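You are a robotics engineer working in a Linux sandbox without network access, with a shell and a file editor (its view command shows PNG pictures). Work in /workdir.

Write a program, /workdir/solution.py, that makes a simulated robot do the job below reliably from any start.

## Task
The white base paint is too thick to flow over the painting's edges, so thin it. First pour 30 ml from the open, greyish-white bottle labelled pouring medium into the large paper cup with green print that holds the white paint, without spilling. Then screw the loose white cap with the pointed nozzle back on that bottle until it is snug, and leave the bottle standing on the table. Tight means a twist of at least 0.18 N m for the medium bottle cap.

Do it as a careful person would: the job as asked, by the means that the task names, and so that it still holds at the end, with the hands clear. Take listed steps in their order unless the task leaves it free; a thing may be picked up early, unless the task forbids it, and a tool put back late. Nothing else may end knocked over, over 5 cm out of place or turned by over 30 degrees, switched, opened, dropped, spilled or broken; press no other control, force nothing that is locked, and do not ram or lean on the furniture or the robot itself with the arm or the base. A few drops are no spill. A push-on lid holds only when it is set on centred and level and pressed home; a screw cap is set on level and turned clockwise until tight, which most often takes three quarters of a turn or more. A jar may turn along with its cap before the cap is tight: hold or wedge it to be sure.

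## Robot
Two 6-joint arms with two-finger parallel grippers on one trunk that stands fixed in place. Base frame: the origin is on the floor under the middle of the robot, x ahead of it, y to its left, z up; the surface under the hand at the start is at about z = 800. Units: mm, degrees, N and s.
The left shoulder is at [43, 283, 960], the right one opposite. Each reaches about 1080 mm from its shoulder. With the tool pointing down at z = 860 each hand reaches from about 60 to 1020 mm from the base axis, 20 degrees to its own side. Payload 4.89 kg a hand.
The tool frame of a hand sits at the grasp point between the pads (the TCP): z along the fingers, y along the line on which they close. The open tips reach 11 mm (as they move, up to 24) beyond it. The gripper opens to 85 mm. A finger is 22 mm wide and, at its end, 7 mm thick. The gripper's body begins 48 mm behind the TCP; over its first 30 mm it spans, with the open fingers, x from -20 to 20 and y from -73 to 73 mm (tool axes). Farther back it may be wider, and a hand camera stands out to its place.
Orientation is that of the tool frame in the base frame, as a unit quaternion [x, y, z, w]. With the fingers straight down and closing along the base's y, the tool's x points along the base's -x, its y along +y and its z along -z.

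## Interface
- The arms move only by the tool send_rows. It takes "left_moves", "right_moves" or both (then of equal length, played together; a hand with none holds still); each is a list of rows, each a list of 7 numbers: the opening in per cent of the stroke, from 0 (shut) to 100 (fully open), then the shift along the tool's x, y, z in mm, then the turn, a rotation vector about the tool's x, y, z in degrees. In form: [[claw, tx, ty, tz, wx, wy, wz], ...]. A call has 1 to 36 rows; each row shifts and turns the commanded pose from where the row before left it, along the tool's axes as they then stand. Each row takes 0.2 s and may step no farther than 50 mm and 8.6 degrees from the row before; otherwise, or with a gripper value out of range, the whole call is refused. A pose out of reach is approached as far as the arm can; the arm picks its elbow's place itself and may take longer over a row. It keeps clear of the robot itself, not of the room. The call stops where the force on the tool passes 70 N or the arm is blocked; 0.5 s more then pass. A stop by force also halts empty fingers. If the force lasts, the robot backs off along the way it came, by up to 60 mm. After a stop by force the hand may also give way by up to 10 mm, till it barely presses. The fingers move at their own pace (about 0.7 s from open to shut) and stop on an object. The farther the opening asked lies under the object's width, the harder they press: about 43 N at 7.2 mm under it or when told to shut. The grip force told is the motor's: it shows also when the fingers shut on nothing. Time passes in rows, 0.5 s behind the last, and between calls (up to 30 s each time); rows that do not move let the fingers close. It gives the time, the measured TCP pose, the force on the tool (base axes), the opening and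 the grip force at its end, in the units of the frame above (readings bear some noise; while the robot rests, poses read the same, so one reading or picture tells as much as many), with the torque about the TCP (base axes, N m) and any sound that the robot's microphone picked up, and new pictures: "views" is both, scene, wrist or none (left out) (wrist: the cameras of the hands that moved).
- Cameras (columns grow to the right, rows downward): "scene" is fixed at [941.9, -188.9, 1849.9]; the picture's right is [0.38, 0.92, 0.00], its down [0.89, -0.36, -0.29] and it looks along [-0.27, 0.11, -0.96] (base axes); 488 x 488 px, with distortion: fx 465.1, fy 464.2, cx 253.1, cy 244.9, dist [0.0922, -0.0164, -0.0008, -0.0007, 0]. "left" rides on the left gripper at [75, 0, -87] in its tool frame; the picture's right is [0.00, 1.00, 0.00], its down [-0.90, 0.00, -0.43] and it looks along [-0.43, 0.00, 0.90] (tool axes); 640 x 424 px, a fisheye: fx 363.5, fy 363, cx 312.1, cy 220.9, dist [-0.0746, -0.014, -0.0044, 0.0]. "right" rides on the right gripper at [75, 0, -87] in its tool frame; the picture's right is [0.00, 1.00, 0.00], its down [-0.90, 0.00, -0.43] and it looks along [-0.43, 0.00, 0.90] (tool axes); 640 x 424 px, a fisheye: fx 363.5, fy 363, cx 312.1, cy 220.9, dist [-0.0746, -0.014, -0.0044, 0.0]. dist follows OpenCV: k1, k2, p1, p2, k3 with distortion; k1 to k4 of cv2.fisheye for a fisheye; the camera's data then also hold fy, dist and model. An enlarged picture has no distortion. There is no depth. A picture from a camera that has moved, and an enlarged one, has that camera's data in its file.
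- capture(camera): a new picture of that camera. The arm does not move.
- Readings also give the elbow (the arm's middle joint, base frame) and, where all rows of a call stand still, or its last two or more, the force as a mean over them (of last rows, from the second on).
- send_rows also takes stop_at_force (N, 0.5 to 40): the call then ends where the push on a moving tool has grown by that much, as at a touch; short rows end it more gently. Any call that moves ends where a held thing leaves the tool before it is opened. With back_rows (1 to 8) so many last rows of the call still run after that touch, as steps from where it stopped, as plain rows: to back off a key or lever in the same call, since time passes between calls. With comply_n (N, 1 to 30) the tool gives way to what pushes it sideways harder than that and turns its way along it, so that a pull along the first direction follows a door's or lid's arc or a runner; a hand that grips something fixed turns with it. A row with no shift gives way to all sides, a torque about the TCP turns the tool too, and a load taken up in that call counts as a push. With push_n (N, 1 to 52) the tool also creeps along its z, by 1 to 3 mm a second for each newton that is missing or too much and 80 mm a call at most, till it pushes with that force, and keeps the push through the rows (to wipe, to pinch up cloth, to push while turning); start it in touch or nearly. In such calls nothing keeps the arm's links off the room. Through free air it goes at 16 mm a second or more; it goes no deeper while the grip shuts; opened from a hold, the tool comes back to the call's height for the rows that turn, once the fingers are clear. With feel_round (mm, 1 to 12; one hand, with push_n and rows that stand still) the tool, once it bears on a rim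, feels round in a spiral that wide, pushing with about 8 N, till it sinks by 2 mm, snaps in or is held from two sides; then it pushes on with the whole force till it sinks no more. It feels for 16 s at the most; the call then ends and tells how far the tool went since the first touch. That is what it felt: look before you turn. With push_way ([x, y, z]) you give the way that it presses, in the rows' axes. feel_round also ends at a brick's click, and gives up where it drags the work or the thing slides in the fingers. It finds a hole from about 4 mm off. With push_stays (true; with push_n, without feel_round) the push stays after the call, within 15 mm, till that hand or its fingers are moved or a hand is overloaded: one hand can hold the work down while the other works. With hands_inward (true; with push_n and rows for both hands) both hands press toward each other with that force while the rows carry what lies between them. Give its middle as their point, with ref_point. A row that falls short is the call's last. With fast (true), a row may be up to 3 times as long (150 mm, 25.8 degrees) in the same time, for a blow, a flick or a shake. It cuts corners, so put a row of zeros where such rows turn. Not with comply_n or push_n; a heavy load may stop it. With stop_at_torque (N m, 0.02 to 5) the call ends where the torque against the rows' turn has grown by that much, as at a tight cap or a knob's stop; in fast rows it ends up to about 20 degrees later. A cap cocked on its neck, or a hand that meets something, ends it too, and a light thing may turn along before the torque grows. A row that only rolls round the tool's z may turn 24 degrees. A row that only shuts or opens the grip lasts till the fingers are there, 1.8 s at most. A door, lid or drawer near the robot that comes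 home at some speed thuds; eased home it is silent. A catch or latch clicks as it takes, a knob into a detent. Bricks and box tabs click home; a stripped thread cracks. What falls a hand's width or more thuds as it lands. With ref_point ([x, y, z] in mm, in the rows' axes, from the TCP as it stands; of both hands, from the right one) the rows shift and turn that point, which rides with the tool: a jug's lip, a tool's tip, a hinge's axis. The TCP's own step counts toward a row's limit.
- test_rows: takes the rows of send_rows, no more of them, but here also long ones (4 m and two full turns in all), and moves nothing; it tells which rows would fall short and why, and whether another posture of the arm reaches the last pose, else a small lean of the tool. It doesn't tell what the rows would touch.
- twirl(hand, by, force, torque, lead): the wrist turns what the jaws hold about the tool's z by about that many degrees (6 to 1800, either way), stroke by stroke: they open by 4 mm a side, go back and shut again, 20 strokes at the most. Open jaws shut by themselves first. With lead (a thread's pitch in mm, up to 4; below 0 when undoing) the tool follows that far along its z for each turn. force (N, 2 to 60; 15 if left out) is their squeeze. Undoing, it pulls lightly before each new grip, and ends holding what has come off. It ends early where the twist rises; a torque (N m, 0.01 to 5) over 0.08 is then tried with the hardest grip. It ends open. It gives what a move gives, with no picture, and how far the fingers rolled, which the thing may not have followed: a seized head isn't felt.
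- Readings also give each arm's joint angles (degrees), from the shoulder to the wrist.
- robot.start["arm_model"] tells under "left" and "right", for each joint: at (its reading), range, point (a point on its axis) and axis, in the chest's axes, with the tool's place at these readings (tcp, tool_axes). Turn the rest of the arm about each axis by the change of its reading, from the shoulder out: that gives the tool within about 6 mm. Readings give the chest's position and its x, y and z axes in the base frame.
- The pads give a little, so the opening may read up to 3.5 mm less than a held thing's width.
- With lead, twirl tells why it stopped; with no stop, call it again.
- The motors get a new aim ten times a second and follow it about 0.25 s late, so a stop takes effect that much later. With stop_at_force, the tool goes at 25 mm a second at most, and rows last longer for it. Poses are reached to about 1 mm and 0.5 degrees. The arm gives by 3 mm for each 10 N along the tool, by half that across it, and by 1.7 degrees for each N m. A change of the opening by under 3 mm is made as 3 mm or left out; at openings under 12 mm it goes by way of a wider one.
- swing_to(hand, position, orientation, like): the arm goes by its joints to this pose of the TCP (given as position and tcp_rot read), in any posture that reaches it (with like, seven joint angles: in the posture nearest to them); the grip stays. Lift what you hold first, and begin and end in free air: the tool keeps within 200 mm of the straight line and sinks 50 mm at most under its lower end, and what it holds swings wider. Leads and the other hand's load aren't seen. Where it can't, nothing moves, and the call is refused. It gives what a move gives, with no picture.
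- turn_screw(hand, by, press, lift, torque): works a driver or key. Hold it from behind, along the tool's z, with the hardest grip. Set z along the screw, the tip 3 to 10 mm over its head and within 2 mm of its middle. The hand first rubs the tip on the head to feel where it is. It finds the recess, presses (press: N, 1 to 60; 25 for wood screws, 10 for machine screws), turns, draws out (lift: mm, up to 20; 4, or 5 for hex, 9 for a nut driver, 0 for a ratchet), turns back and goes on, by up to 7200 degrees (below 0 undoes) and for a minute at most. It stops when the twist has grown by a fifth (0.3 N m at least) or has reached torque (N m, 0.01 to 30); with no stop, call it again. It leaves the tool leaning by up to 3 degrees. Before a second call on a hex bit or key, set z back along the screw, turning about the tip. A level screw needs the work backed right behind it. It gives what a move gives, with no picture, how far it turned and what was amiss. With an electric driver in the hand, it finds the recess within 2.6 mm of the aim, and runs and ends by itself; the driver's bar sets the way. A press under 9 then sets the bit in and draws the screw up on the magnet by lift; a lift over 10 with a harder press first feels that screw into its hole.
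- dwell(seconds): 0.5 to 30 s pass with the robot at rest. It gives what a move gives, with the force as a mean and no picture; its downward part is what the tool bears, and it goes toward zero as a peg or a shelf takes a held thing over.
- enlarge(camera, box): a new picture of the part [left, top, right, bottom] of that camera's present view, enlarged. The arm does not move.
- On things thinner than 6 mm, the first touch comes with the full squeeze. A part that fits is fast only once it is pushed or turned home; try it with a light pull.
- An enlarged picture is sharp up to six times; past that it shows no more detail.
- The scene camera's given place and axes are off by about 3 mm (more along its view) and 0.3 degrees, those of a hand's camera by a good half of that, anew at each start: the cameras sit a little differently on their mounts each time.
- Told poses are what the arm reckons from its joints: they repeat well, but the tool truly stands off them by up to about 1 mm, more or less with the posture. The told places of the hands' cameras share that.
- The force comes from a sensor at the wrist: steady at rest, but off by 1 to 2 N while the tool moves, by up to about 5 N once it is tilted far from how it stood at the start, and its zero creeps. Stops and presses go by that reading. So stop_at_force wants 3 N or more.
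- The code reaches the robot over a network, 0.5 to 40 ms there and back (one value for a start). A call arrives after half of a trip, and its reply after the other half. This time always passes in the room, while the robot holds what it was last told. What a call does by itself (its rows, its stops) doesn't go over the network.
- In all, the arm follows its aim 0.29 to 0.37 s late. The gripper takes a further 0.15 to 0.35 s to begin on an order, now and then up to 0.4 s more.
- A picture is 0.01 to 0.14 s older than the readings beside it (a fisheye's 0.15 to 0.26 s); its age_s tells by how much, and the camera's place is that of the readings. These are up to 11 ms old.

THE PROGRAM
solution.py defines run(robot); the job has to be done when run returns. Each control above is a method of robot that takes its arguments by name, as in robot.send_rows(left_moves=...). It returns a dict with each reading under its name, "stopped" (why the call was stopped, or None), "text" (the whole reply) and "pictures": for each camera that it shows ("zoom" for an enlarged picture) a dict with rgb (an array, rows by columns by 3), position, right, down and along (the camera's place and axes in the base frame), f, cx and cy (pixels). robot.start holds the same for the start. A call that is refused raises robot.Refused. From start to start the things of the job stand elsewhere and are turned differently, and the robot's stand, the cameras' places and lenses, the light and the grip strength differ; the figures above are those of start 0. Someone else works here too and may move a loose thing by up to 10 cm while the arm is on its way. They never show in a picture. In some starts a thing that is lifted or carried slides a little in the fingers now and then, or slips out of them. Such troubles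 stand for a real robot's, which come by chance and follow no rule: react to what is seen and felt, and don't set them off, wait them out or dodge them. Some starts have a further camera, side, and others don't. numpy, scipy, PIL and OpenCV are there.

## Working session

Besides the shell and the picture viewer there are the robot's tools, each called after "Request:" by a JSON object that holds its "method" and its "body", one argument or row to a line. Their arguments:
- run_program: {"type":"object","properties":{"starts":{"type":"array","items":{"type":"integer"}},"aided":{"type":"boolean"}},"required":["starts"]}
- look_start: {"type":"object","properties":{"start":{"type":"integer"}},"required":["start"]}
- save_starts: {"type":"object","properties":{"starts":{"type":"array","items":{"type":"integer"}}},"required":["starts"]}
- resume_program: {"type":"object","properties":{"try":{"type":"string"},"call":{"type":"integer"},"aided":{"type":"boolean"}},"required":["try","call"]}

Start 0 reads:
t: 0.0
left_position: [511.7, 228.6, 1160.1]
left_tcp_rot: [0.0, 1.0, 0.0, 0.0]
left_contact_force: [0.0, 0.0, 0.0]
left_torque: [0.0, 0.0, 0.0]
left_opening: 85.1
left_finger_force: 0.0
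left_joint angles: [7.1, -2.6, 0.0, 90.1, 87.4, 90.0, 7.1]
left_elbow: [39.9, 415.0, 1384.9]
right_position: [493.5, -265.8, 1175.4]
right_tcp_rot: [0.0, 1.0, 0.0, 0.0]
right_contact_force: [0.0, 0.0, 0.0]
right_torque: [0.0, 0.0, 0.0]
right_opening: 85.1
right_finger_force: 0.1
right_joint angles: [2.6, -6.8, 0.0, 91.7, 84.9, 90.0, 2.7]
right_elbow: [8.8, -415.1, 1381.9]
chest position: [-0.0, 0.1, 960.0]
chest axes: [[1.0, 0.0, 0.0], [0.0, 1.0, 0.0], [0.0, 0.0, 1.0]]
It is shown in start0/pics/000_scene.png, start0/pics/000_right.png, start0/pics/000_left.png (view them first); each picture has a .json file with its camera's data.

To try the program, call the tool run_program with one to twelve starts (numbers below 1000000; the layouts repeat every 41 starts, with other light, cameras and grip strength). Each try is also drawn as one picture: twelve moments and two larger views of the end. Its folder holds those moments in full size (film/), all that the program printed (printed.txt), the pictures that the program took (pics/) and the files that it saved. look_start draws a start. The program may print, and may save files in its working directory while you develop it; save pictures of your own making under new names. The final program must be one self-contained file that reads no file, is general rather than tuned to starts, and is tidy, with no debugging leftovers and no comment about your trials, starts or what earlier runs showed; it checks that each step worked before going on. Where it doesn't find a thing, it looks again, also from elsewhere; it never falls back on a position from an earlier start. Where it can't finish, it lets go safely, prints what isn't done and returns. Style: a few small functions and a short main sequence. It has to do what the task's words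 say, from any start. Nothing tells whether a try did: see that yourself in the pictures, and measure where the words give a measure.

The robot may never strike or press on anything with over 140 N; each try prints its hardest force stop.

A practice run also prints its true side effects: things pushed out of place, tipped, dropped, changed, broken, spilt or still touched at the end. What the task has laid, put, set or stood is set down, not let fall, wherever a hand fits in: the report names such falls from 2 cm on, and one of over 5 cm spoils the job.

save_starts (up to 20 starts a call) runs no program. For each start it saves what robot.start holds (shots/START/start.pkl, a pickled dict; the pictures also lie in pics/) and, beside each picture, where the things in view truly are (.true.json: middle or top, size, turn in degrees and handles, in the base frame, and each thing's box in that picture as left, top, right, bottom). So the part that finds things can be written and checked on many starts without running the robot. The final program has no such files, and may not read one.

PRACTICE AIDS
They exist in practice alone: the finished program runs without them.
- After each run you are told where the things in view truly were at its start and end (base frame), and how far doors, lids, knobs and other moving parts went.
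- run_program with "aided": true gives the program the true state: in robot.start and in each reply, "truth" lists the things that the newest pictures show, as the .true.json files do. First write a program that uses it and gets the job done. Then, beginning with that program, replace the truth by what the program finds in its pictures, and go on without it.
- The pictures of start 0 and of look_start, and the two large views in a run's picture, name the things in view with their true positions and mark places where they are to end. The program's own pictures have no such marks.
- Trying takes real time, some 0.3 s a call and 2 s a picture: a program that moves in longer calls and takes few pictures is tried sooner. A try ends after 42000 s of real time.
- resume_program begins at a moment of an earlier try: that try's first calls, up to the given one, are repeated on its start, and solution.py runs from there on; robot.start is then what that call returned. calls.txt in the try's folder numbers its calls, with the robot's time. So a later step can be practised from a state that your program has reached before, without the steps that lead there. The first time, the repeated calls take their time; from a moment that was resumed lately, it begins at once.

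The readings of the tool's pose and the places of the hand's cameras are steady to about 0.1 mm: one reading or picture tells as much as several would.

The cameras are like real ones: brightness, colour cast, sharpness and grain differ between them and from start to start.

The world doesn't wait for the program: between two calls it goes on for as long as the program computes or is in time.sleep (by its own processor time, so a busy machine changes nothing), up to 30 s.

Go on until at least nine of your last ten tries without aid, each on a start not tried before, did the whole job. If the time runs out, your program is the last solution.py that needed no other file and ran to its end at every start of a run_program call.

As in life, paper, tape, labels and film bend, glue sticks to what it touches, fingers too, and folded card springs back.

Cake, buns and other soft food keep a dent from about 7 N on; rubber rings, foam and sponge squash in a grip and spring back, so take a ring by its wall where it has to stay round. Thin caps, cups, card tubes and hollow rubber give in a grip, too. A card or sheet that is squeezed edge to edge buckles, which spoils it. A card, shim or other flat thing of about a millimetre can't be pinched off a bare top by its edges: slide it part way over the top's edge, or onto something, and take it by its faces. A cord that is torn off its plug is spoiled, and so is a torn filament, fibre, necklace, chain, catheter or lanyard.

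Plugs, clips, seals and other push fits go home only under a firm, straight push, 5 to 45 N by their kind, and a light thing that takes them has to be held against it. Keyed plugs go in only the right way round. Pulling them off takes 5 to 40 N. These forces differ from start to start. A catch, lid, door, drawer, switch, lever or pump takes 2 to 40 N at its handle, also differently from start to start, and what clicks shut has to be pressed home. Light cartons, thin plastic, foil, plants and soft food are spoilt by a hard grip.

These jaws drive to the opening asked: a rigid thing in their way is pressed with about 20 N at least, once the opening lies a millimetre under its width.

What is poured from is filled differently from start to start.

```bash
cd /workdir; ls -laR . | head -50; cat start0/pics/*.json; nproc; free -g; python3 -c "import cv2, numpy, scipy; print(cv2.__version__, numpy.__version__, scipy.__version__)"
```

```text
.:
total 16
drwxr-xr-x  4 agent agent 4096 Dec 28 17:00 .
drwxr-xr-x 22 root  root  4096 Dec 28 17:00 ..
drwxr-xr-x  2 agent agent 4096 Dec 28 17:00 pics
drwxr-xr-x  3 agent agent 4096 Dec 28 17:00 start0

./pics:
total 8
drwxr-xr-x 2 agent agent 4096 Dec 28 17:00 .
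drwxr-xr-x 4 agent agent 4096 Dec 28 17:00 ..

./start0:
total 12
drwxr-xr-x 3 agent agent 4096 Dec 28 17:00 .
drwxr-xr-x 4 agent agent 4096 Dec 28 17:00 ..
drwxr-xr-x 2 agent agent 4096 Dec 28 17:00 pics

./start0/pics:
total 1164
drwxr-xr-x 2 agent agent   4096 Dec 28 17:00 .
drwxr-xr-x 3 agent agent   4096 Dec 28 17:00 ..
-rw-r--r-- 1 agent agent    267 Jan  1  1970 000_left.json
-rw-r--r-- 1 agent agent 410854 Jan  1  1970 000_left.png
-rw-r--r-- 1 agent agent    268 Jan  1  1970 000_right.json
-rw-r--r-- 1 agent agent 425750 Jan  1  1970 000_right.png
-rw-r--r-- 1 agent agent    276 Jan  1  1970 000_scene.json
-rw-r--r-- 1 agent agent 329760 Jan  1  1970 000_scene.png
{"position": [437.4, 228.9, 1247.7], "right": [0.0001, 1.0, 0.0002], "down": [0.9026, -0.0001, 0.4306], "along": [0.4306, 0.0001, -0.9026], "f": 363.5, "cx": 312.1, "cy": 220.9, "fy": 363.0, "dist": [-0.0746, -0.014, -0.0044, 0.0], "model": "fisheye", "age_s": 0.236}{"position": [418.8, -266.3, 1262.6], "right": [0.0001, 1.0, 0.0004], "down": [0.9024, -0.0003, 0.4308], "along": [0.4308, 0.0003, -0.9024], "f": 363.5, "cx": 312.1, "cy": 220.9, "fy": 363.0, "dist": [-0.0746, -0.014, -0.0044, 0.0], "model": "fisheye", "age_s": 0.196}{"position": [941.9, -188.9, 1849.9], "right": [0.3807, 0.9247, 0.0], "down": [0.8857, -0.3647, -0.2872], "along": [-0.2656, 0.1093, -0.9579], "f": 465.1, "cx": 253.1, "cy": 244.9, "fy": 464.2, "dist": [0.0922, -0.0164, -0.0008, -0.0007, 0], "model": "radial", "age_s": 0.106}2
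               total        used        free      shared  buff/cache   available
Mem:               3           0           3           0           0           3
Swap:              0           0           0
4.12.0 2.3.5 1.16.1
```

View /workdir/start0/pics/000_scene.png

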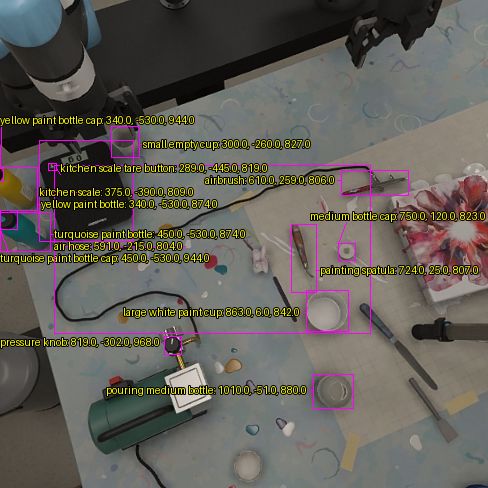

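View /workdir/start0/pics/000_right.png

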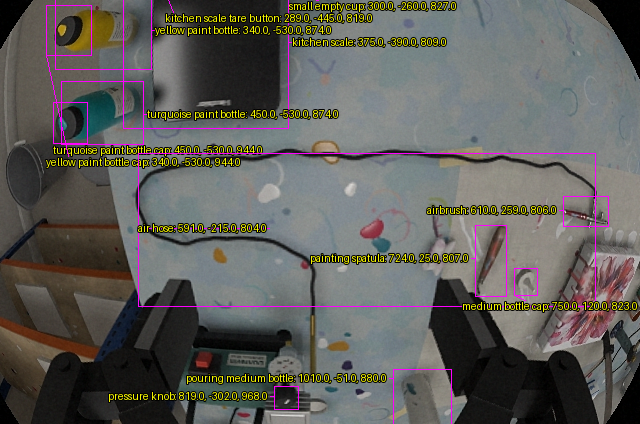

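View /workdir/start0/pics/000_left.png

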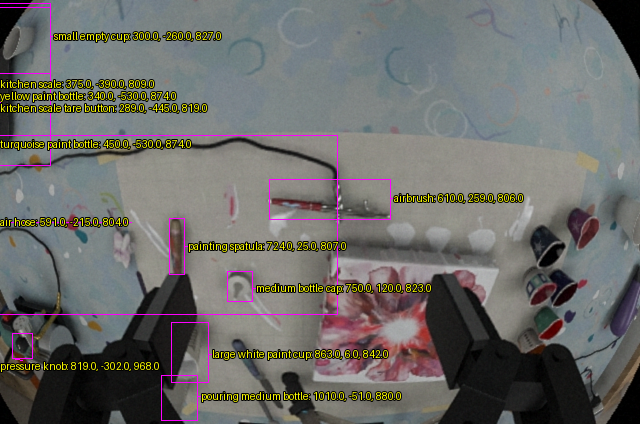

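Request:
{"method": "save_starts", "body": {
  "starts": [0,1,2,3,4,5,6,7,8,9,10,11,12,13,14,15,16,17,18,19]
}}

```text
shots/0: start.pkl, pics/000_scene.true.json, pics/000_right.true.json, pics/000_left.true.json
shots/1: start.pkl, pics/000_scene.true.json, pics/000_right.true.json, pics/000_left.true.json
shots/2: start.pkl, pics/000_scene.true.json, pics/000_right.true.json, pics/000_left.true.json
shots/3: start.pkl, pics/000_scene.true.json, pics/000_right.true.json, pics/000_left.true.json
shots/4: start.pkl, pics/000_scene.true.json, pics/000_right.true.json, pics/000_left.true.json
shots/5: start.pkl, pics/000_scene.true.json, pics/000_right.true.json, pics/000_left.true.json
shots/6: start.pkl, pics/000_scene.true.json, pics/000_right.true.json, pics/000_left.true.json, pics/000_side.true.json
shots/7: start.pkl, pics/000_scene.true.json, pics/000_right.true.json, pics/000_left.true.json, pics/000_side.true.json
shots/8: start.pkl, pics/000_scene.true.json, pics/000_right.true.json, pics/000_left.true.json, pics/000_side.true.json
shots/9: start.pkl, pics/000_scene.true.json, pics/000_right.true.json, pics/000_left.true.json
shots/10: start.pkl, pics/000_scene.true.json, pics/000_right.true.json, pics/000_left.true.json
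shots/11: start.pkl, pics/000_scene.true.json, pics/000_right.true.json, pics/000_left.true.json
shots/12: start.pkl, pics/000_scene.true.json, pics/000_right.true.json, pics/000_left.true.json
shots/13: start.pkl, pics/000_scene.true.json, pics/000_right.true.json, pics/000_left.true.json
shots/14: start.pkl, pics/000_scene.true.json, pics/000_right.true.json, pics/000_left.true.json, pics/000_side.true.json
shots/15: start.pkl, pics/000_scene.true.json, pics/000_right.true.json, pics/000_left.true.json
shots/16: start.pkl, pics/000_scene.true.json, pics/000_right.true.json, pics/000_left.true.json
shots/17: start.pkl, pics/000_scene.true.json, pics/000_right.true.json, pics/000_left.true.json
shots/18: start.pkl, pics/000_scene.true.json, pics/000_right.true.json, pics/000_left.true.json, pics/000_side.true.json
shots/19: start.pkl, pics/000_scene.true.json, pics/000_right.true.json, pics/000_left.true.json
```

Request:
{"method": "look_start", "body": {
  "start": 1
}}

```text
t: 0.0
left_position: [530.7, 180.1, 1153.2]
left_tcp_rot: [0.001, 1.0, 0.0, 0.0]
left_contact_force: [0.0, 0.0, 0.0]
left_torque: [0.0, 0.0, 0.0]
left_opening: 85.3
left_finger_force: 0.1
left_joint angles: [12.3, 2.6, 0.0, 85.9, 88.5, 90.0, 12.3]
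left_elbow: [76.9, 409.1, 1385.1]
right_position: [560.4, -376.1, 1171.7]
right_tcp_rot: [0.0, 1.0, -0.001, 0.001]
right_contact_force: [0.0, 0.0, 0.0]
right_torque: [0.0, 0.0, 0.0]
right_opening: 85.3
right_finger_force: 0.1
right_joint angles: [-10.4, -0.9, 0.0, 86.8, 85.9, 90.1, -10.4]
right_elbow: [54.1, -412.1, 1384.9]
chest position: [-0.0, -0.0, 960.0]
chest axes: [[1.0, -0.0002, 0.0], [0.0002, 1.0, 0.0], [0.0, 0.0, 1.0]]
pictures: runs/002_start1/pics/000_scene.png, runs/002_start1/pics/000_right.png, runs/002_start1/pics/000_left.png
```

Request:
{"method": "save_starts", "body": {
  "starts": [20,21,22,23,24,25,26,27,28,29,30,31,32,33,34,35,36,37,38,39]
}}

```text
shots/20: start.pkl, pics/000_scene.true.json, pics/000_right.true.json, pics/000_left.true.json
shots/21: start.pkl, pics/000_scene.true.json, pics/000_right.true.json, pics/000_left.true.json
shots/22: start.pkl, pics/000_scene.true.json, pics/000_right.true.json, pics/000_left.true.json
shots/23: start.pkl, pics/000_scene.true.json, pics/000_right.true.json, pics/000_left.true.json
shots/24: start.pkl, pics/000_scene.true.json, pics/000_right.true.json, pics/000_left.true.json
shots/25: start.pkl, pics/000_scene.true.json, pics/000_right.true.json, pics/000_left.true.json
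shots/26: start.pkl, pics/000_scene.true.json, pics/000_right.true.json, pics/000_left.true.json, pics/000_side.true.json
shots/27: start.pkl, pics/000_scene.true.json, pics/000_right.true.json, pics/000_left.true.json, pics/000_side.true.json
shots/28: start.pkl, pics/000_scene.true.json, pics/000_right.true.json, pics/000_left.true.json
shots/29: start.pkl, pics/000_scene.true.json, pics/000_right.true.json, pics/000_left.true.json, pics/000_side.true.json
shots/30: start.pkl, pics/000_scene.true.json, pics/000_right.true.json, pics/000_left.true.json
shots/31: start.pkl, pics/000_scene.true.json, pics/000_right.true.json, pics/000_left.true.json
shots/32: start.pkl, pics/000_scene.true.json, pics/000_right.true.json, pics/000_left.true.json
shots/33: start.pkl, pics/000_scene.true.json, pics/000_right.true.json, pics/000_left.true.json
shots/34: start.pkl, pics/000_scene.true.json, pics/000_right.true.json, pics/000_left.true.json
shots/35: start.pkl, pics/000_scene.true.json, pics/000_right.true.json, pics/000_left.true.json, pics/000_side.true.json
shots/36: start.pkl, pics/000_scene.true.json, pics/000_right.true.json, pics/000_left.true.json
shots/37: start.pkl, pics/000_scene.true.json, pics/000_right.true.json, pics/000_left.true.json, pics/000_side.true.json
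shots/38: start.pkl, pics/000_scene.true.json, pics/000_right.true.json, pics/000_left.true.json
shots/39: start.pkl, pics/000_scene.true.json, pics/000_right.true.json, pics/000_left.true.json
```

```bash
cd /workdir; ls shots/0 shots/0/pics shots/6/pics; cat shots/0/pics/000_scene.true.json; python3 -c "
import pickle
d=pickle.load(open('shots/6/start.pkl','rb'))
for k,v in d.items():
    if k=='pictures':
        for c,p in v.items():
            print(c,{a:(b if a!='rgb' else b.shape) for a,b in p.items()})
    else: print(k,repr(v))
"
```

```text
shots/0:
pics
start.pkl

shots/0/pics:
000_left.json
000_left.png
000_left.true.json
000_right.json
000_right.png
000_right.true.json
000_scene.json
000_scene.png
000_scene.true.json

shots/6/pics:
000_left.json
000_left.png
000_left.true.json
000_right.json
000_right.png
000_right.true.json
000_scene.json
000_scene.png
000_scene.true.json
000_side.json
000_side.png
000_side.true.json
{"time_s": 0.0, "things": [{"name": "pouring medium bottle", "centre": [1010.0, -51.0, 880.0], "size": [60.0, 60.0, 160.0], "yaw": 65.0, "tilt": 0, "foot_top_z": [800.0, 960.0], "box": [313, 374, 353, 408]}, {"name": "large white paint cup", "centre": [863.0, 6.0, 842.0], "size": [83.0, 81.0, 84.0], "yaw": 179.0, "tilt": 0, "foot_top_z": [800.0, 884.0], "box": [306, 290, 348, 331]}, {"name": "turquoise paint bottle cap", "centre": [450.0, -530.0, 944.0], "size": [36.0, 36.0, 16.0], "yaw": -68.0, "tilt": 0, "foot_top_z": [936.0, 952.0], "box": [0, 210, 17, 229]}, {"name": "airbrush", "centre": [610.0, 259.0, 806.0], "size": [161.0, 48.0, 13.0], "yaw": 82.0, "tilt": 1, "foot_top_z": [799.0, 813.0], "box": [341, 170, 408, 195]}, {"name": "yellow paint bottle cap", "centre": [340.0, -530.0, 944.0], "size": [36.0, 36.0, 16.0], "yaw": -89.0, "tilt":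 0, "foot_top_z": [936.0, 952.0], "box": [-1, 168, 3, 181]}, {"name": "air hose", "centre": [591.0, -215.0, 804.0], "corners": [[655.0, -516.0, 803.0], [587.0, 260.0, 806.0], [573.0, 258.0, 805.0], [578.0, -519.0, 803.0]], "top_z": 820.0, "box": [54, 165, 370, 333]}, {"name": "pressure knob", "centre": [819.0, -302.0, 968.0], "handles": [[819.0, -302.0, 969.0]], "moves": "turns", "axis": [0.0, 0.0, -1.0], "pivot": [819.0, -302.0, 956.0], "now": 120.0, "shut_open": [0.0, 240.0], "box": [164, 336, 181, 354]}, {"name": "small empty cup", "centre": [300.0, -260.0, 827.0], "size": [58.0, 57.0, 54.0], "yaw": -90.0, "tilt": 0, "foot_top_z": [800.0, 854.0], "box": [111, 126, 139, 157]}, {"name": "kitchen scale", "centre": [375.0, -390.0, 809.0], "size": [170.0, 220.0, 18.0], "yaw": -90.0, "tilt": 0, "foot_top_z": [800.0, 818.0], "box": [39, 140, 133, 241]}, {"name": "turquoise paint bottle", "centre": [450.0, -530.0, 874.0], "size": [53.0, 53.0, 149.0], "yaw": -68.0, "tilt": 0, "foot_top_z": [800.0, 949.0], "box": [0, 212, 50, 251]}, {"name": "medium bottle cap", "centre": [750.0, 120.0, 823.0], "size": [37.0, 37.0, 47.0], "yaw": -90.0, "tilt": 0, "foot_top_z": [800.0, 847.0], "box": [338, 243, 355, 260]}, {"name": "yellow paint bottle", "centre": [340.0, -530.0, 874.0], "size": [53.0, 53.0, 149.0], "yaw": -89.0, "tilt": 0, "foot_top_z": [800.0, 949.0], "box": [-1, 167, 37, 210]}, {"name": "painting spatula", "centre": [724.0, 25.0, 807.0], "size": [166.0, 25.0, 18.0], "yaw": -9.0, "tilt": 10, "foot_top_z": [796.0, 819.0], "box": [291, 224, 316, 292]}, {"name": "kitchen scale tare button", "centre": [289.0, -445.0, 819.0], "handles": [[289.0, -445.0, 821.0]], "moves": "slides", "axis": [0.0, 0.0, -1.0], "now": -0.0, "shut_open": [0.0, 2.0], "box": [48, 163, 56, 170]}]}stopped None
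text 't: 0.0\nleft_position: [501.6, 251.3, 1145.1]\nleft_tcp_rot: [0.0, 1.0, 0.0, -0.001]\nleft_contact_force: [0.0, 0.0, 0.0]\nleft_torque: [0.0, 0.0, 0.0]\nleft_opening: 85.3\nleft_finger_force: 0.1\nleft_joint angles: [4.4, -5.2, 0.0, 94.6, 89.3, 90.0, 4.5]\nleft_elbow: [21.0, 416.1, 1383.1]\nright_position: [514.3, -223.2, 1213.1]\nright_tcp_rot: [0.0, 1.0, 0.0, 0.0]\nright_contact_force: [0.0, 0.0, 0.0]\nright_torque: [0.0, 0.0, 0.0]\nright_opening: 85.3\nright_finger_force: 0.0\nright_joint angles: [7.7, -1.2, 0.0, 80.8, 79.7, 90.0, 7.8]\nright_elbow: [50.0, -414.0, 1385.1]\nchest position: [0.1, 0.1, 960.2]\nchest axes: [[1.0, -0.0002, 0.0], [0.0002, 1.0, 0.0], [0.0, 0.0, 1.0]]'
t 0.0
left_position [501.6, 251.3, 1145.1]
left_tcp_rot [0.0, 1.0, 0.0, -0.001]
left_contact_force [0.0, 0.0, 0.0]
left_torque [0.0, 0.0, 0.0]
left_opening 85.3
left_finger_force 0.1
left_joint angles [4.4, -5.2, 0.0, 94.6, 89.3, 90.0, 4.5]
left_elbow [21.0, 416.1, 1383.1]
right_position [514.3, -223.2, 1213.1]
right_tcp_rot [0.0, 1.0, 0.0, 0.0]
right_contact_force [0.0, 0.0, 0.0]
right_torque [0.0, 0.0, 0.0]
right_opening 85.3
right_finger_force 0.0
right_joint angles [7.7, -1.2, 0.0, 80.8, 79.7, 90.0, 7.8]
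right_elbow [50.0, -414.0, 1385.1]
chest position [0.1, 0.1, 960.2]
chest axes [[1.0, -0.0002, 0.0], [0.0002, 1.0, 0.0], [0.0, 0.0, 1.0]]
scene {'position': array([   70.2, -1384.2,  1287.6]), 'right': array([ 0.9075, -0.4201,  0.    ]), 'down': array([-0.0663, -0.1432, -0.9875]), 'along': array([ 0.4148,  0.8961, -0.1578]), 'f': 658.6, 'cx': 253.1, 'cy': 244.9, 'fy': 657.3, 'dist': array([ 0.0922, -0.0164, -0.0008, -0.0007,  0.    ]), 'model': 'radial', 'age_s': 0.05, 'rgb': (488, 488, 3)}
right {'position': array([ 439.8, -223. , 1300.6]), 'right': array([ 1.7e-03,  1.0e+00, -8.0e-04]), 'down': array([ 0.9028, -0.0012,  0.4302]), 'along': array([ 0.4302, -0.0015, -0.9028]), 'f': 363.5, 'cx': 312.1, 'cy': 220.9, 'fy': 363.0, 'dist': array([-0.0746, -0.014 , -0.0044,  0.    ]), 'model': 'fisheye', 'age_s': 0.186, 'rgb': (424, 640, 3)}
left {'position': array([ 426.5,  251.8, 1232.5]), 'right': array([ 4.e-04,  1.e+00, -4.e-04]), 'down': array([ 9.035e-01, -2.000e-04,  4.287e-01]), 'along': array([ 4.287e-01, -5.000e-04, -9.035e-01]), 'f': 363.5, 'cx': 312.1, 'cy': 220.9, 'fy': 363.0, 'dist': array([-0.0746, -0.014 , -0.0044,  0.    ]), 'model': 'fisheye', 'age_s': 0.193, 'rgb': (424, 640, 3)}
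side {'position': array([ 939.7,  -91. , 1824.1]), 'right': array([-0.0051,  1.    ,  0.    ]), 'down': array([ 0.9398,  0.0048, -0.3418]), 'along': array([-0.3418, -0.0018, -0.9398]), 'f': 276.2, 'cx': 221.5, 'cy': 159.2, 'fy': 275.9, 'dist': array([-0.1105,  0.0276, -0.0009, -0.0009,  0.    ]), 'model': 'radial', 'age_s': 0.03, 'rgb': (336, 456, 3)}
arm_model {'left': {'at': [4.44, -5.17, 0.0, 94.58, 89.3, 90.01, 4.48], 'range': [[-170.0, 170.0], [-95.0, 112.0], [0.0, 0.0], [2.0, 164.0], [-66.0, 273.0], [-170.0, 170.0], [-175.0, 175.0]], 'point': [[60.0, 420.0, 0.0], [49.3, 282.4, 0.0], [49.3, 282.4, 0.0], [21.3, 416.0, 423.3], [412.1, 385.6, 427.3], [402.2, 259.0, 427.3], [501.8, 251.3, 327.1]], 'axis': [[0.0, 0.0, -1.0], [0.0774, 0.997, 0.0], [0.0, 0.0, 0.0], [0.0774, 0.997, 0.0], [-0.0774, -0.997, 0.0], [0.997, -0.0774, -0.0019], [0.0019, -0.0004, 1.0]], 'slides': [False, False, False, False, False, False, False], 'tcp': [501.5, 251.4, 185.1], 'tool_axes': [[-1.0, -0.0006, 0.0019], [-0.0006, 1.0, 0.0004], [-0.0019, 0.0004, -1.0]]}, 'right': {'at': [7.74, -1.18, 0.0, 80.85, 79.66, 89.99, 7.78], 'range': [[-170.0, 170.0], [-95.0, 112.0], [0.0, 0.0], [2.0, 164.0], [-66.0, 273.0], [-170.0, 170.0], [-175.0, 175.0]], 'point': [[60.0, -420.0, 0.0], [41.4, -283.3, 0.0], [41.4, -283.3, 0.0], [50.4, -414.2, 424.9], [432.5, -362.3, 495.2], [415.4, -236.5, 495.2], [514.5, -223.0, 395.2]], 'axis': [[0.0, 0.0, 1.0], [-0.1347, 0.9909, 0.0], [0.0, 0.0, 0.0], [-0.1347, 0.9909, 0.0], [0.1347, -0.9909, 0.0], [-0.9909, -0.1347, 0.0002], [-0.0002, 0.0001, -1.0]], 'slides': [False, False, False, False, False, False, False], 'tcp': [514.4, -223.0, 253.1], 'tool_axes': [[-1.0, 0.0006, 0.0002], [0.0006, 1.0, 0.0001], [-0.0002, 0.0001, -1.0]]}}
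```

Request:
{"method": "save_starts", "body": {
  "starts": [40,41,42,43,44,45,46,47,48,49,50,51,52,53,54,55,56,57,58,59]
}}

```text
shots/40: start.pkl, pics/000_scene.true.json, pics/000_right.true.json, pics/000_left.true.json
shots/41: start.pkl, pics/000_scene.true.json, pics/000_right.true.json, pics/000_left.true.json, pics/000_side.true.json
shots/42: start.pkl, pics/000_scene.true.json, pics/000_right.true.json, pics/000_left.true.json, pics/000_side.true.json
shots/43: start.pkl, pics/000_scene.true.json, pics/000_right.true.json, pics/000_left.true.json
shots/44: start.pkl, pics/000_scene.true.json, pics/000_right.true.json, pics/000_left.true.json
shots/45: start.pkl, pics/000_scene.true.json, pics/000_right.true.json, pics/000_left.true.json, pics/000_side.true.json
shots/46: start.pkl, pics/000_scene.true.json, pics/000_right.true.json, pics/000_left.true.json
shots/47: start.pkl, pics/000_scene.true.json, pics/000_right.true.json, pics/000_left.true.json
shots/48: start.pkl, pics/000_scene.true.json, pics/000_right.true.json, pics/000_left.true.json
shots/49: start.pkl, pics/000_scene.true.json, pics/000_right.true.json, pics/000_left.true.json, pics/000_side.true.json
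shots/50: start.pkl, pics/000_scene.true.json, pics/000_right.true.json, pics/000_left.true.json
shots/51: start.pkl, pics/000_scene.true.json, pics/000_right.true.json, pics/000_left.true.json, pics/000_side.true.json
shots/52: start.pkl, pics/000_scene.true.json, pics/000_right.true.json, pics/000_left.true.json
shots/53: start.pkl, pics/000_scene.true.json, pics/000_right.true.json, pics/000_left.true.json, pics/000_side.true.json
shots/54: start.pkl, pics/000_scene.true.json, pics/000_right.true.json, pics/000_left.true.json
shots/55: start.pkl, pics/000_scene.true.json, pics/000_right.true.json, pics/000_left.true.json
shots/56: start.pkl, pics/000_scene.true.json, pics/000_right.true.json, pics/000_left.true.json, pics/000_side.true.json
shots/57: start.pkl, pics/000_scene.true.json, pics/000_right.true.json, pics/000_left.true.json
shots/58: start.pkl, pics/000_scene.true.json, pics/000_right.true.json, pics/000_left.true.json
shots/59: start.pkl, pics/000_scene.true.json, pics/000_right.true.json, pics/000_left.true.json, pics/000_side.true.json
```

```bash
cd /workdir; mkdir -p dev; cat > dev/summ.py <<'E'
import pickle,json,glob,numpy as np,sys
for s in range(0,60):
    try: d=pickle.load(open(f'shots/{s}/start.pkl','rb'))
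    except: continue
    th={}
    for f in glob.glob(f'shots/{s}/pics/*.true.json'):
        for t in json.load(open(f))['things']: th[t['name']]=t
    g=lambda n:(th[n]['centre'],th[n].get('size'),th[n].get('yaw')) if n in th else None
    p=d['pictures']
    def f(n):
        if n not in th: return '---'
        t=th[n]; return '(%5.0f %5.0f %4.0f y%4.0f)'%(*t['centre'],t.get('yaw',0))
    print(s,'B',f('pouring medium bottle'),'C',f('large white paint cup'),'cap',f('medium bottle cap'),'scale',f('kitchen scale'),'sc',np.round(p['scene']['position']),round(p['scene']['f']),'side' if 'side' in p else '')
E
python3 dev/summ.py
```

```text
0 B ( 1010   -51  880 y  65) C (  863     6  842 y 179) cap (  750   120  823 y -90) scale (  375  -390  809 y -90) sc [ 942. -189. 1850.] 465 
1 B (  978  -129  880 y -25) C (  863  -131  842 y 173) cap (  700    20  823 y -90) scale (  325  -490  809 y -90) sc [ 868. -106. 2194.] 619 
2 B ( 1001   -95  880 y-101) C (  888   -39  842 y  56) cap --- scale --- sc [ 928.  -72. 1855.] 457 
3 B (  990   -41  880 y  49) C (  865    11  842 y -90) cap (  700   120  823 y -90) scale (  325  -390  809 y -90) sc [ 871.   26. 1812.] 366 
4 B ( 1005   -54  880 y  71) C (  871  -100  842 y -60) cap (  700    70  823 y -90) scale (  325  -440  809 y -90) sc [ 878.   -4. 1819.] 492 
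5 B (  955   -13  880 y -16) C (  856   -81  842 y-177) cap (  700    70  823 y -90) scale --- sc [1023.  134. 2088.] 659 
6 B (  984   -20  880 y-162) C (  871   -43  842 y -13) cap (  700   120  823 y -90) scale --- sc [   70. -1384.  1288.] 659 side
7 B ( 1008   -38  880 y-174) C (  854   -86  842 y  80) cap (  700    70  823 y -90) scale --- sc [ -369. -1168.  1306.] 659 side
8 B (  954   -86  880 y   6) C (  865   -39  842 y -90) cap --- scale (  325  -440  809 y -90) sc [-251. 1718. 1384.] 659 side
9 B (  924   -29  880 y-177) C (  816    20  842 y  -2) cap (  700   120  823 y -90) scale (  325  -390  809 y -90) sc [ 883.  107. 1782.] 578 
10 B ( 1003   -33  880 y  23) C (  869  -101  842 y -90) cap --- scale --- sc [ 876.   -9. 2212.] 570 
11 B ( 1000  -142  880 y-104) C (  861  -144  842 y  12) cap (  700    20  823 y -90) scale (  325  -490  809 y -90) sc [1003. -323. 2150.] 659 
12 B (  998   -40  880 y  78) C (  873   -33  842 y -44) cap (  700    70  823 y -90) scale (  325  -440  809 y -90) sc [ 936.   33. 1792.] 404 
13 B (  978   -18  880 y -90) C (  874   -40  842 y -14) cap --- scale --- sc [ 852.  -17. 1857.] 404 
14 B (  973   -57  880 y -24) C (  865   -39  842 y -90) cap (  700    70  823 y -90) scale --- sc [ -27. 2438. 1516.] 659 side
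15 B (  979   -53  880 y  68) C (  863   -64  842 y  70) cap (  700    70  823 y -90) scale --- sc [ 878. -102. 1830.] 371 
16 B ( 1008  -132  880 y  54) C (  843   -93  842 y  72) cap --- scale --- sc [1051. -143. 1804.] 429 
17 B (  970   -57  880 y  58) C (  865   -39  842 y -90) cap --- scale (  325  -440  809 y -90) sc [ 875.  -64. 1875.] 487 
18 B ( 1004   -99  880 y-112) C (  894  -136  842 y-127) cap --- scale --- sc [-546. 1535. 1448.] 659 side
19 B (  977   -60  880 y 140) C (  842   -45  842 y -12) cap (  700    70  823 y -90) scale --- sc [ 905. -130. 1823.] 422 
20 B ( 1005   -42  880 y -80) C (  865   -39  842 y -90) cap (  700    70  823 y -90) scale --- sc [9.810e+02 2.000e+00 2.187e+03] 659 
21 B (  957   -37  880 y 156) C (  828    27  842 y -90) cap (  700   120  823 y -90) scale --- sc [ 851.   51. 1817.] 447 
22 B (  989   -61  880 y -29) C (  857   -96  842 y 179) cap (  700    70  823 y -90) scale (  325  -440  809 y -90) sc [ 842.  -70. 1854.] 390 
23 B (  990   -80  880 y 151) C (  830   -39  842 y  61) cap --- scale (  325  -440  809 y -90) sc [ 869.  -66. 2184.] 659 
24 B ( 1000   -71  880 y  -7) C (  874   -83  842 y  50) cap (  700    70  823 y -90) scale --- sc [ 931.  -14. 1813.] 403 
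25 B (  957   -48  880 y -85) C (  821   -23  842 y  -3) cap (  700    70  823 y -90) scale (  325  -440  809 y -90) sc [ 974.   10. 1772.] 522 
26 B ( 1005   -69  880 y -91) C (  855   -33  842 y 148) cap (  700    70  823 y -90) scale (  325  -440  809 y -90) sc [-159. 1214. 1290.] 659 side
27 B (  991  -135  880 y -21) C (  850   -76  842 y  90) cap (  700    20  823 y -90) scale --- sc [-299. 2272. 1576.] 659 side
28 B (  984  -137  880 y  94) C (  865   -89  842 y -90) cap --- scale --- sc [ 985.   -7. 1817.] 487 
29 B (  934    16  880 y-114) C (  832    13  842 y -10) cap (  700   120  823 y -90) scale (  325  -390  809 y -90) sc [  109. -1370.  1262.] 659 side
30 B (  998   -27  880 y 117) C (  862   -63  842 y   9) cap (  700    70  823 y -90) scale --- sc [ 910.   84. 1798.] 595 
31 B ( 1016   -93  880 y 114) C (  922   -70  842 y -87) cap (  750    70  823 y -90) scale (  375  -440  809 y -90) sc [ 950.  -10. 1811.] 428 
32 B (  986   -28  880 y -23) C (  865   -39  842 y -90) cap (  700    70  823 y -90) scale --- sc [ 993. -108. 1832.] 455 
33 B (  986   -33  880 y -87) C (  866   -30  842 y -60) cap (  700   120  823 y -90) scale (  325  -390  809 y -90) sc [ 932.  -21. 1832.] 509 
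34 B (  948   -30  880 y 158) C (  842   -30  842 y-172) cap (  700    70  823 y -90) scale --- sc [ 837.   51. 1828.] 376 
35 B ( 1006   -77  880 y  92) C (  872   -73  842 y-132) cap (  700    70  823 y -90) scale (  325  -440  809 y -90) sc [ 454. 2582. 1555.] 659 side
36 B ( 1057   -84  880 y 137) C (  921   -87  842 y  82) cap --- scale (  375  -440  809 y -90) sc [ 986. -110. 1880.] 392 
37 B (  980   -85  880 y -47) C (  872   -82  842 y-168) cap --- scale --- sc [-391. 2409. 1629.] 659 side
38 B (  982   -80  880 y 126) C (  834   -37  842 y  12) cap (  700    70  823 y -90) scale --- sc [1058. -120. 1776.] 527 
39 B ( 1006   -20  880 y 105) C (  879   -45  842 y  30) cap --- scale (  325  -390  809 y -90) sc [ 906.  -12. 1863.] 452 
40 B ( 1028    32  880 y -90) C (  936   -24  842 y -77) cap (  750   120  823 y -90) scale (  375  -390  809 y -90) sc [1104.  110. 1784.] 524 
41 B ( 1010   -51  880 y  65) C (  863     6  842 y 179) cap (  750   120  823 y -90) scale (  375  -390  809 y -90) sc [-175. 1782. 1387.] 659 side
42 B (  978  -129  880 y -25) C (  863  -131  842 y 173) cap (  700    20  823 y -90) scale --- sc [ -242. -1207.  1255.] 659 side
43 B ( 1001   -95  880 y-101) C (  888   -39  842 y  56) cap (  700    70  823 y -90) scale --- sc [ 965. -196. 2159.] 659 
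44 B (  990   -41  880 y  49) C (  865    11  842 y -90) cap (  700   120  823 y -90) scale (  325  -390  809 y -90) sc [ 920.   -5. 1815.] 427 
45 B ( 1005   -54  880 y  71) C (  871  -100  842 y -60) cap --- scale (  325  -440  809 y -90) sc [ 502. 1513. 1293.] 659 side
46 B (  955   -13  880 y -16) C (  856   -81  842 y-177) cap (  700    70  823 y -90) scale (  325  -440  809 y -90) sc [ 927.   78. 1788.] 510 
47 B (  984   -20  880 y-162) C (  871   -43  842 y -13) cap (  700   120  823 y -90) scale (  325  -390  809 y -90) sc [1033.   21. 1771.] 531 
48 B ( 1008   -38  880 y-174) C (  854   -86  842 y  80) cap (  700    70  823 y -90) scale (  325  -440  809 y -90) sc [ 938. -156. 1793.] 478 
49 B (  954   -86  880 y   6) C (  865   -39  842 y -90) cap (  700    70  823 y -90) scale --- sc [ -172. -1235.  1258.] 659 side
50 B (  924   -29  880 y-177) C (  816    20  842 y  -2) cap --- scale --- sc [ 996. -124. 1763.] 471 
51 B ( 1003   -33  880 y  23) C (  869  -101  842 y -90) cap (  700    70  823 y -90) scale --- sc [ 498. 1516. 1292.] 659 side
52 B ( 1000  -142  880 y-104) C (  861  -144  842 y  12) cap --- scale --- sc [ 920. -262. 1828.] 422 
53 B (  998   -40  880 y  78) C (  873   -33  842 y -44) cap --- scale --- sc [  10.  894. 1200.] 659 side
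54 B (  978   -18  880 y -90) C (  874   -40  842 y -13) cap (  700    70  823 y -90) scale --- sc [1035.  -34. 1746.] 500 
55 B (  973   -57  880 y -24) C (  865   -39  842 y -90) cap (  700    70  823 y -90) scale --- sc [1046.   43. 1764.] 476 
56 B (  979   -53  880 y  68) C (  863   -64  842 y  70) cap (  700    70  823 y -90) scale --- sc [-124. 1250. 1289.] 659 side
57 B ( 1008  -132  880 y  54) C (  843   -93  842 y  72) cap (  700    20  823 y -90) scale --- sc [ 896. -225. 1868.] 446 
58 B (  970   -57  880 y  58) C (  865   -39  842 y -90) cap (  700    70  823 y -90) scale --- sc [ 992.  -86. 1812.] 448 
59 B ( 1004   -99  880 y-112) C (  894  -136  842 y-127) cap (  700    20  823 y -90) scale --- sc [  154. -1447.  1292.] 659 side
```

```bash
cd /workdir; cat > dev/mont.py <<'E'
import cv2,numpy as np,sys,os
def mont(ims,cols,w=None):
    h=max(i.shape[0] for i in ims); W=max(i.shape[1] for i in ims)
    rows=(len(ims)+cols-1)//cols
    o=np.zeros((rows*h,cols*W,3),np.uint8)
    for k,i in enumerate(ims):
        r,c=divmod(k,cols); o[r*h:r*h+i.shape[0],c*W:c*W+i.shape[1]]=i
    if w: o=cv2.resize(o,(w,int(o.shape[0]*w/o.shape[1])),interpolation=cv2.INTER_AREA)
    return o
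if __name__=='__main__':
    out=sys.argv[1]; cols=int(sys.argv[2])
    ims=[]
    for f in sys.argv[3:]:
        i=cv2.imread(f); cv2.putText(i,f[-32:],(3,12),0,0.4,(0,255,255),1); ims.append(i)
    cv2.imwrite(out,mont(ims,cols))
E
mkdir -p v; python3 dev/mont.py v/a.png 4 shots/{0,1,2,3,5,6,7,8,9,10,14,18}/pics/000_scene.png
python3 dev/mont.py v/b.png 3 shots/{6,7,8,14,18,26}/pics/000_side.png
```

```text
(no output)
```

View /workdir/v/a.png

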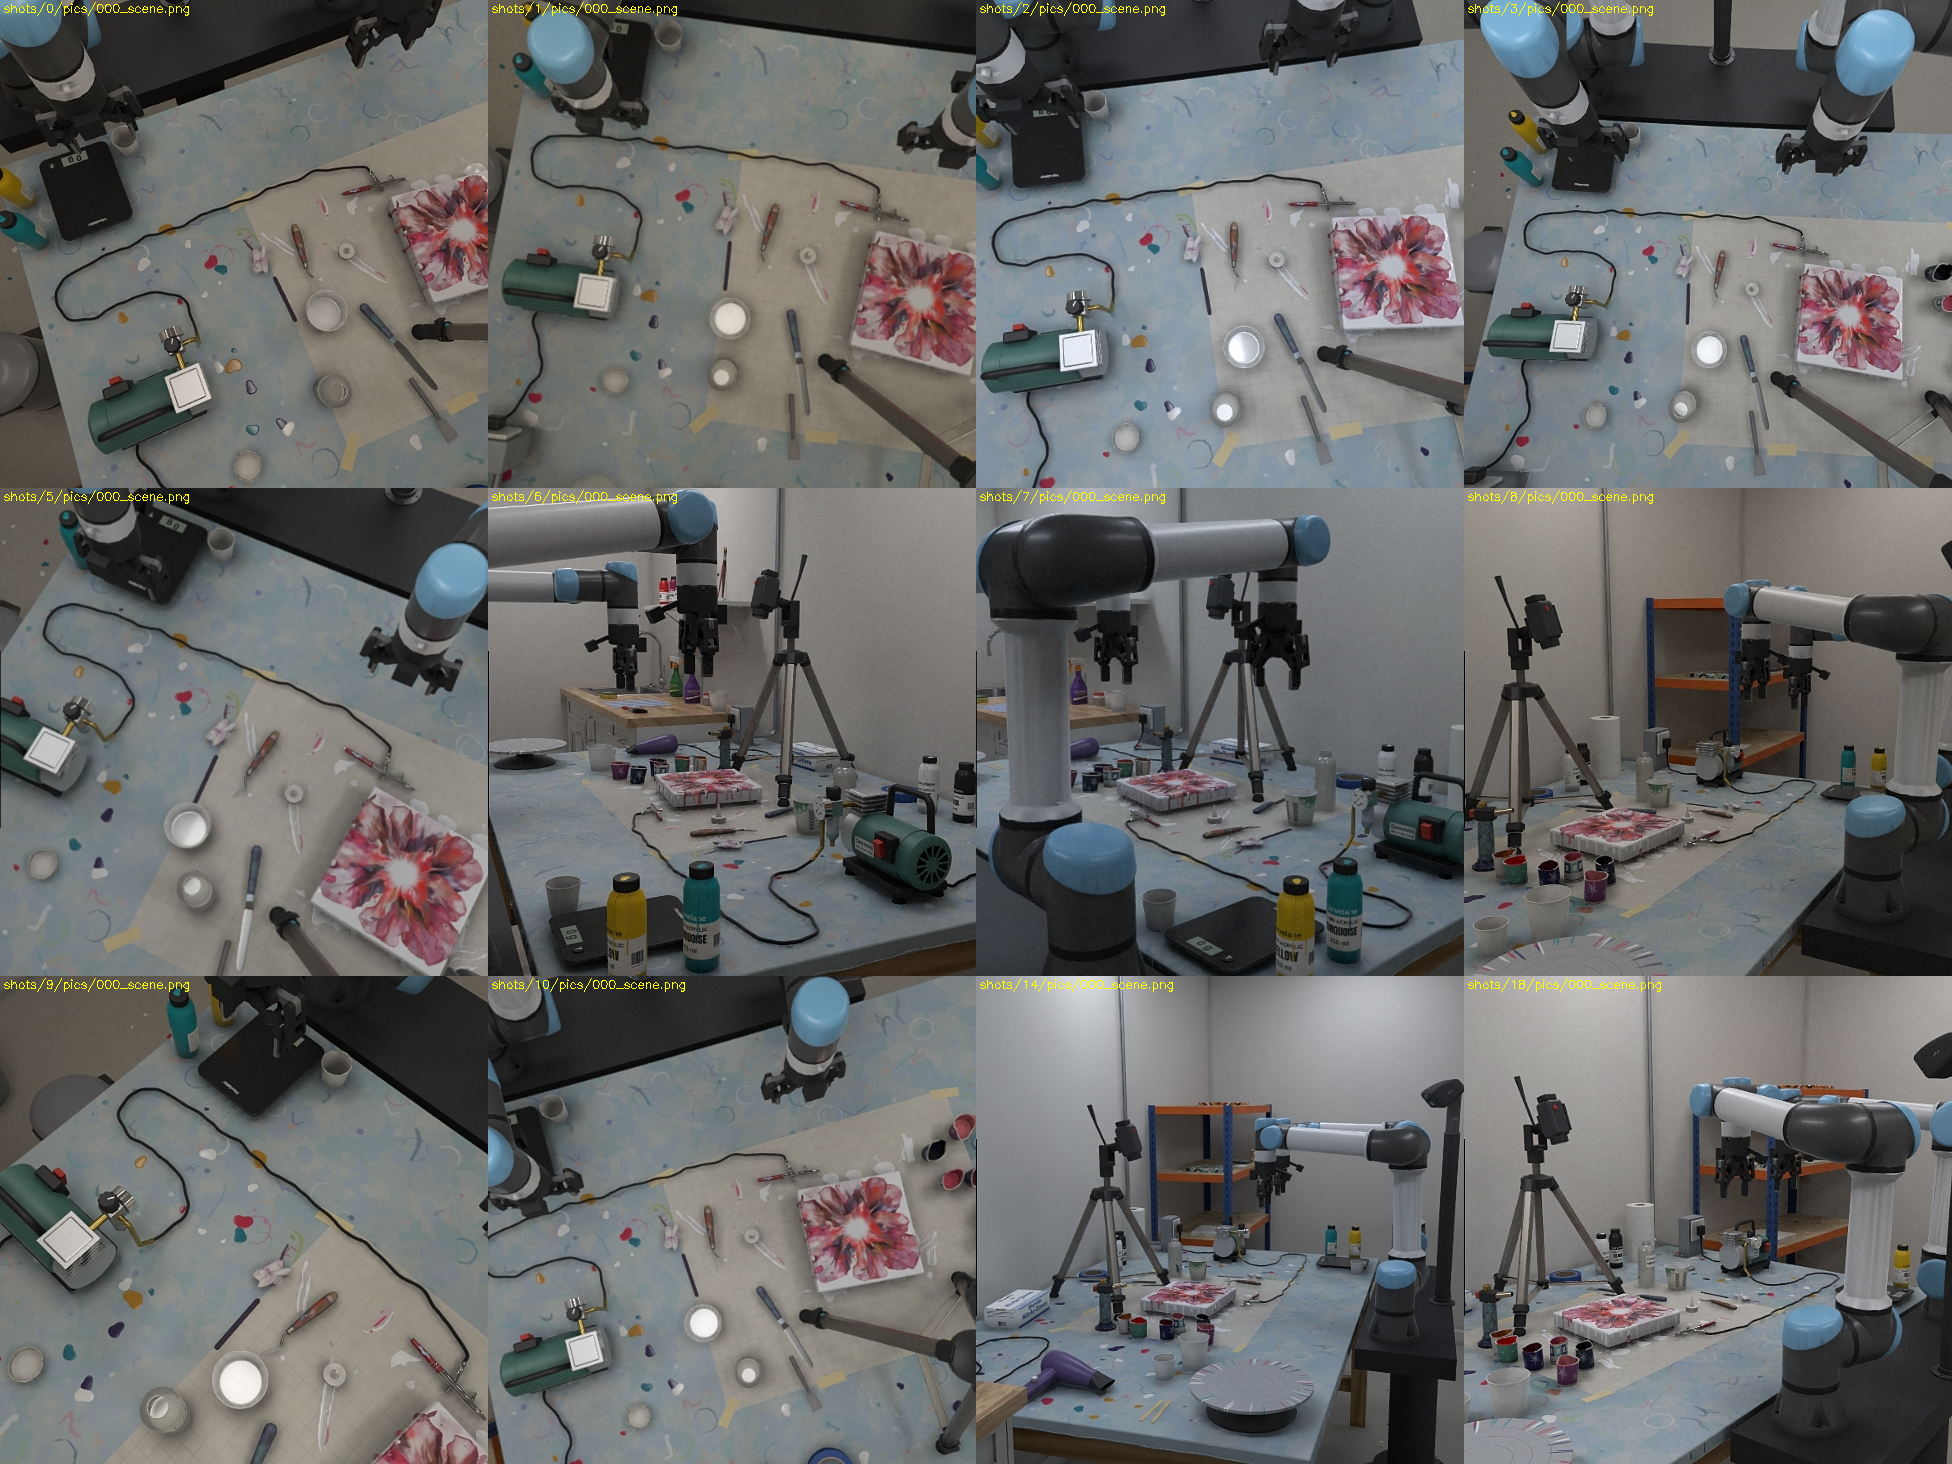

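View /workdir/v/b.png

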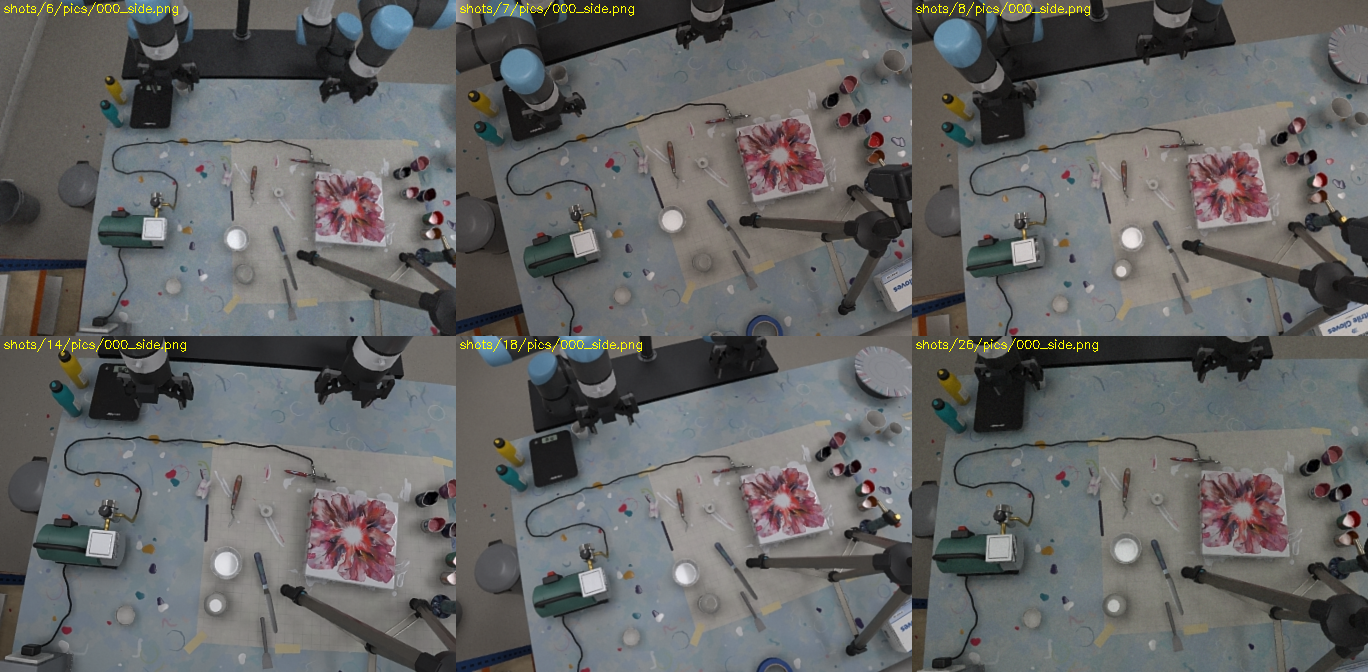

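```bash
cd /workdir; cat > solution.py <<'E'
import numpy as np, cv2, json
def run(robot):
    print([k for k in robot.start])
    print(json.dumps(robot.start.get('truth'),default=str)[:3000])
    print([m for m in dir(robot) if not m.startswith('_')])
    for i,b in enumerate([[290,350,370,430],[290,275,370,355],[306,211,386,291],[35,130,135,230]]):
        r=robot.enlarge(camera='scene',box=b)
        print({k:(v if k!='rgb' else v.shape) for k,v in r['pictures']['zoom'].items()})
    print(r['text'])
    for s in [0.5,1,1,2,2,5,5,10,10,30,30]:
        r=robot.dwell(seconds=s)
        print(s,r['t'],r['left_contact_force'],r['right_contact_force'],r['left_torque'],r['right_torque'])
    print(r['text']); print([k for k in r])
    r=robot.send_rows(right_moves=[[100,0,0,0,0,0,0]]*5)
    print(r['text'])
    r=robot.send_rows(right_moves=[[100,-40,20,5,0,0,0]]*6+[[100,0,0,0,0,0,0]]*2,views='wrist')
    print(r['text'])
    r=robot.test_rows(right_moves=[[100,-400,0,0,0,0,0]])
    print(r)
E
```

```text
(no output)
```

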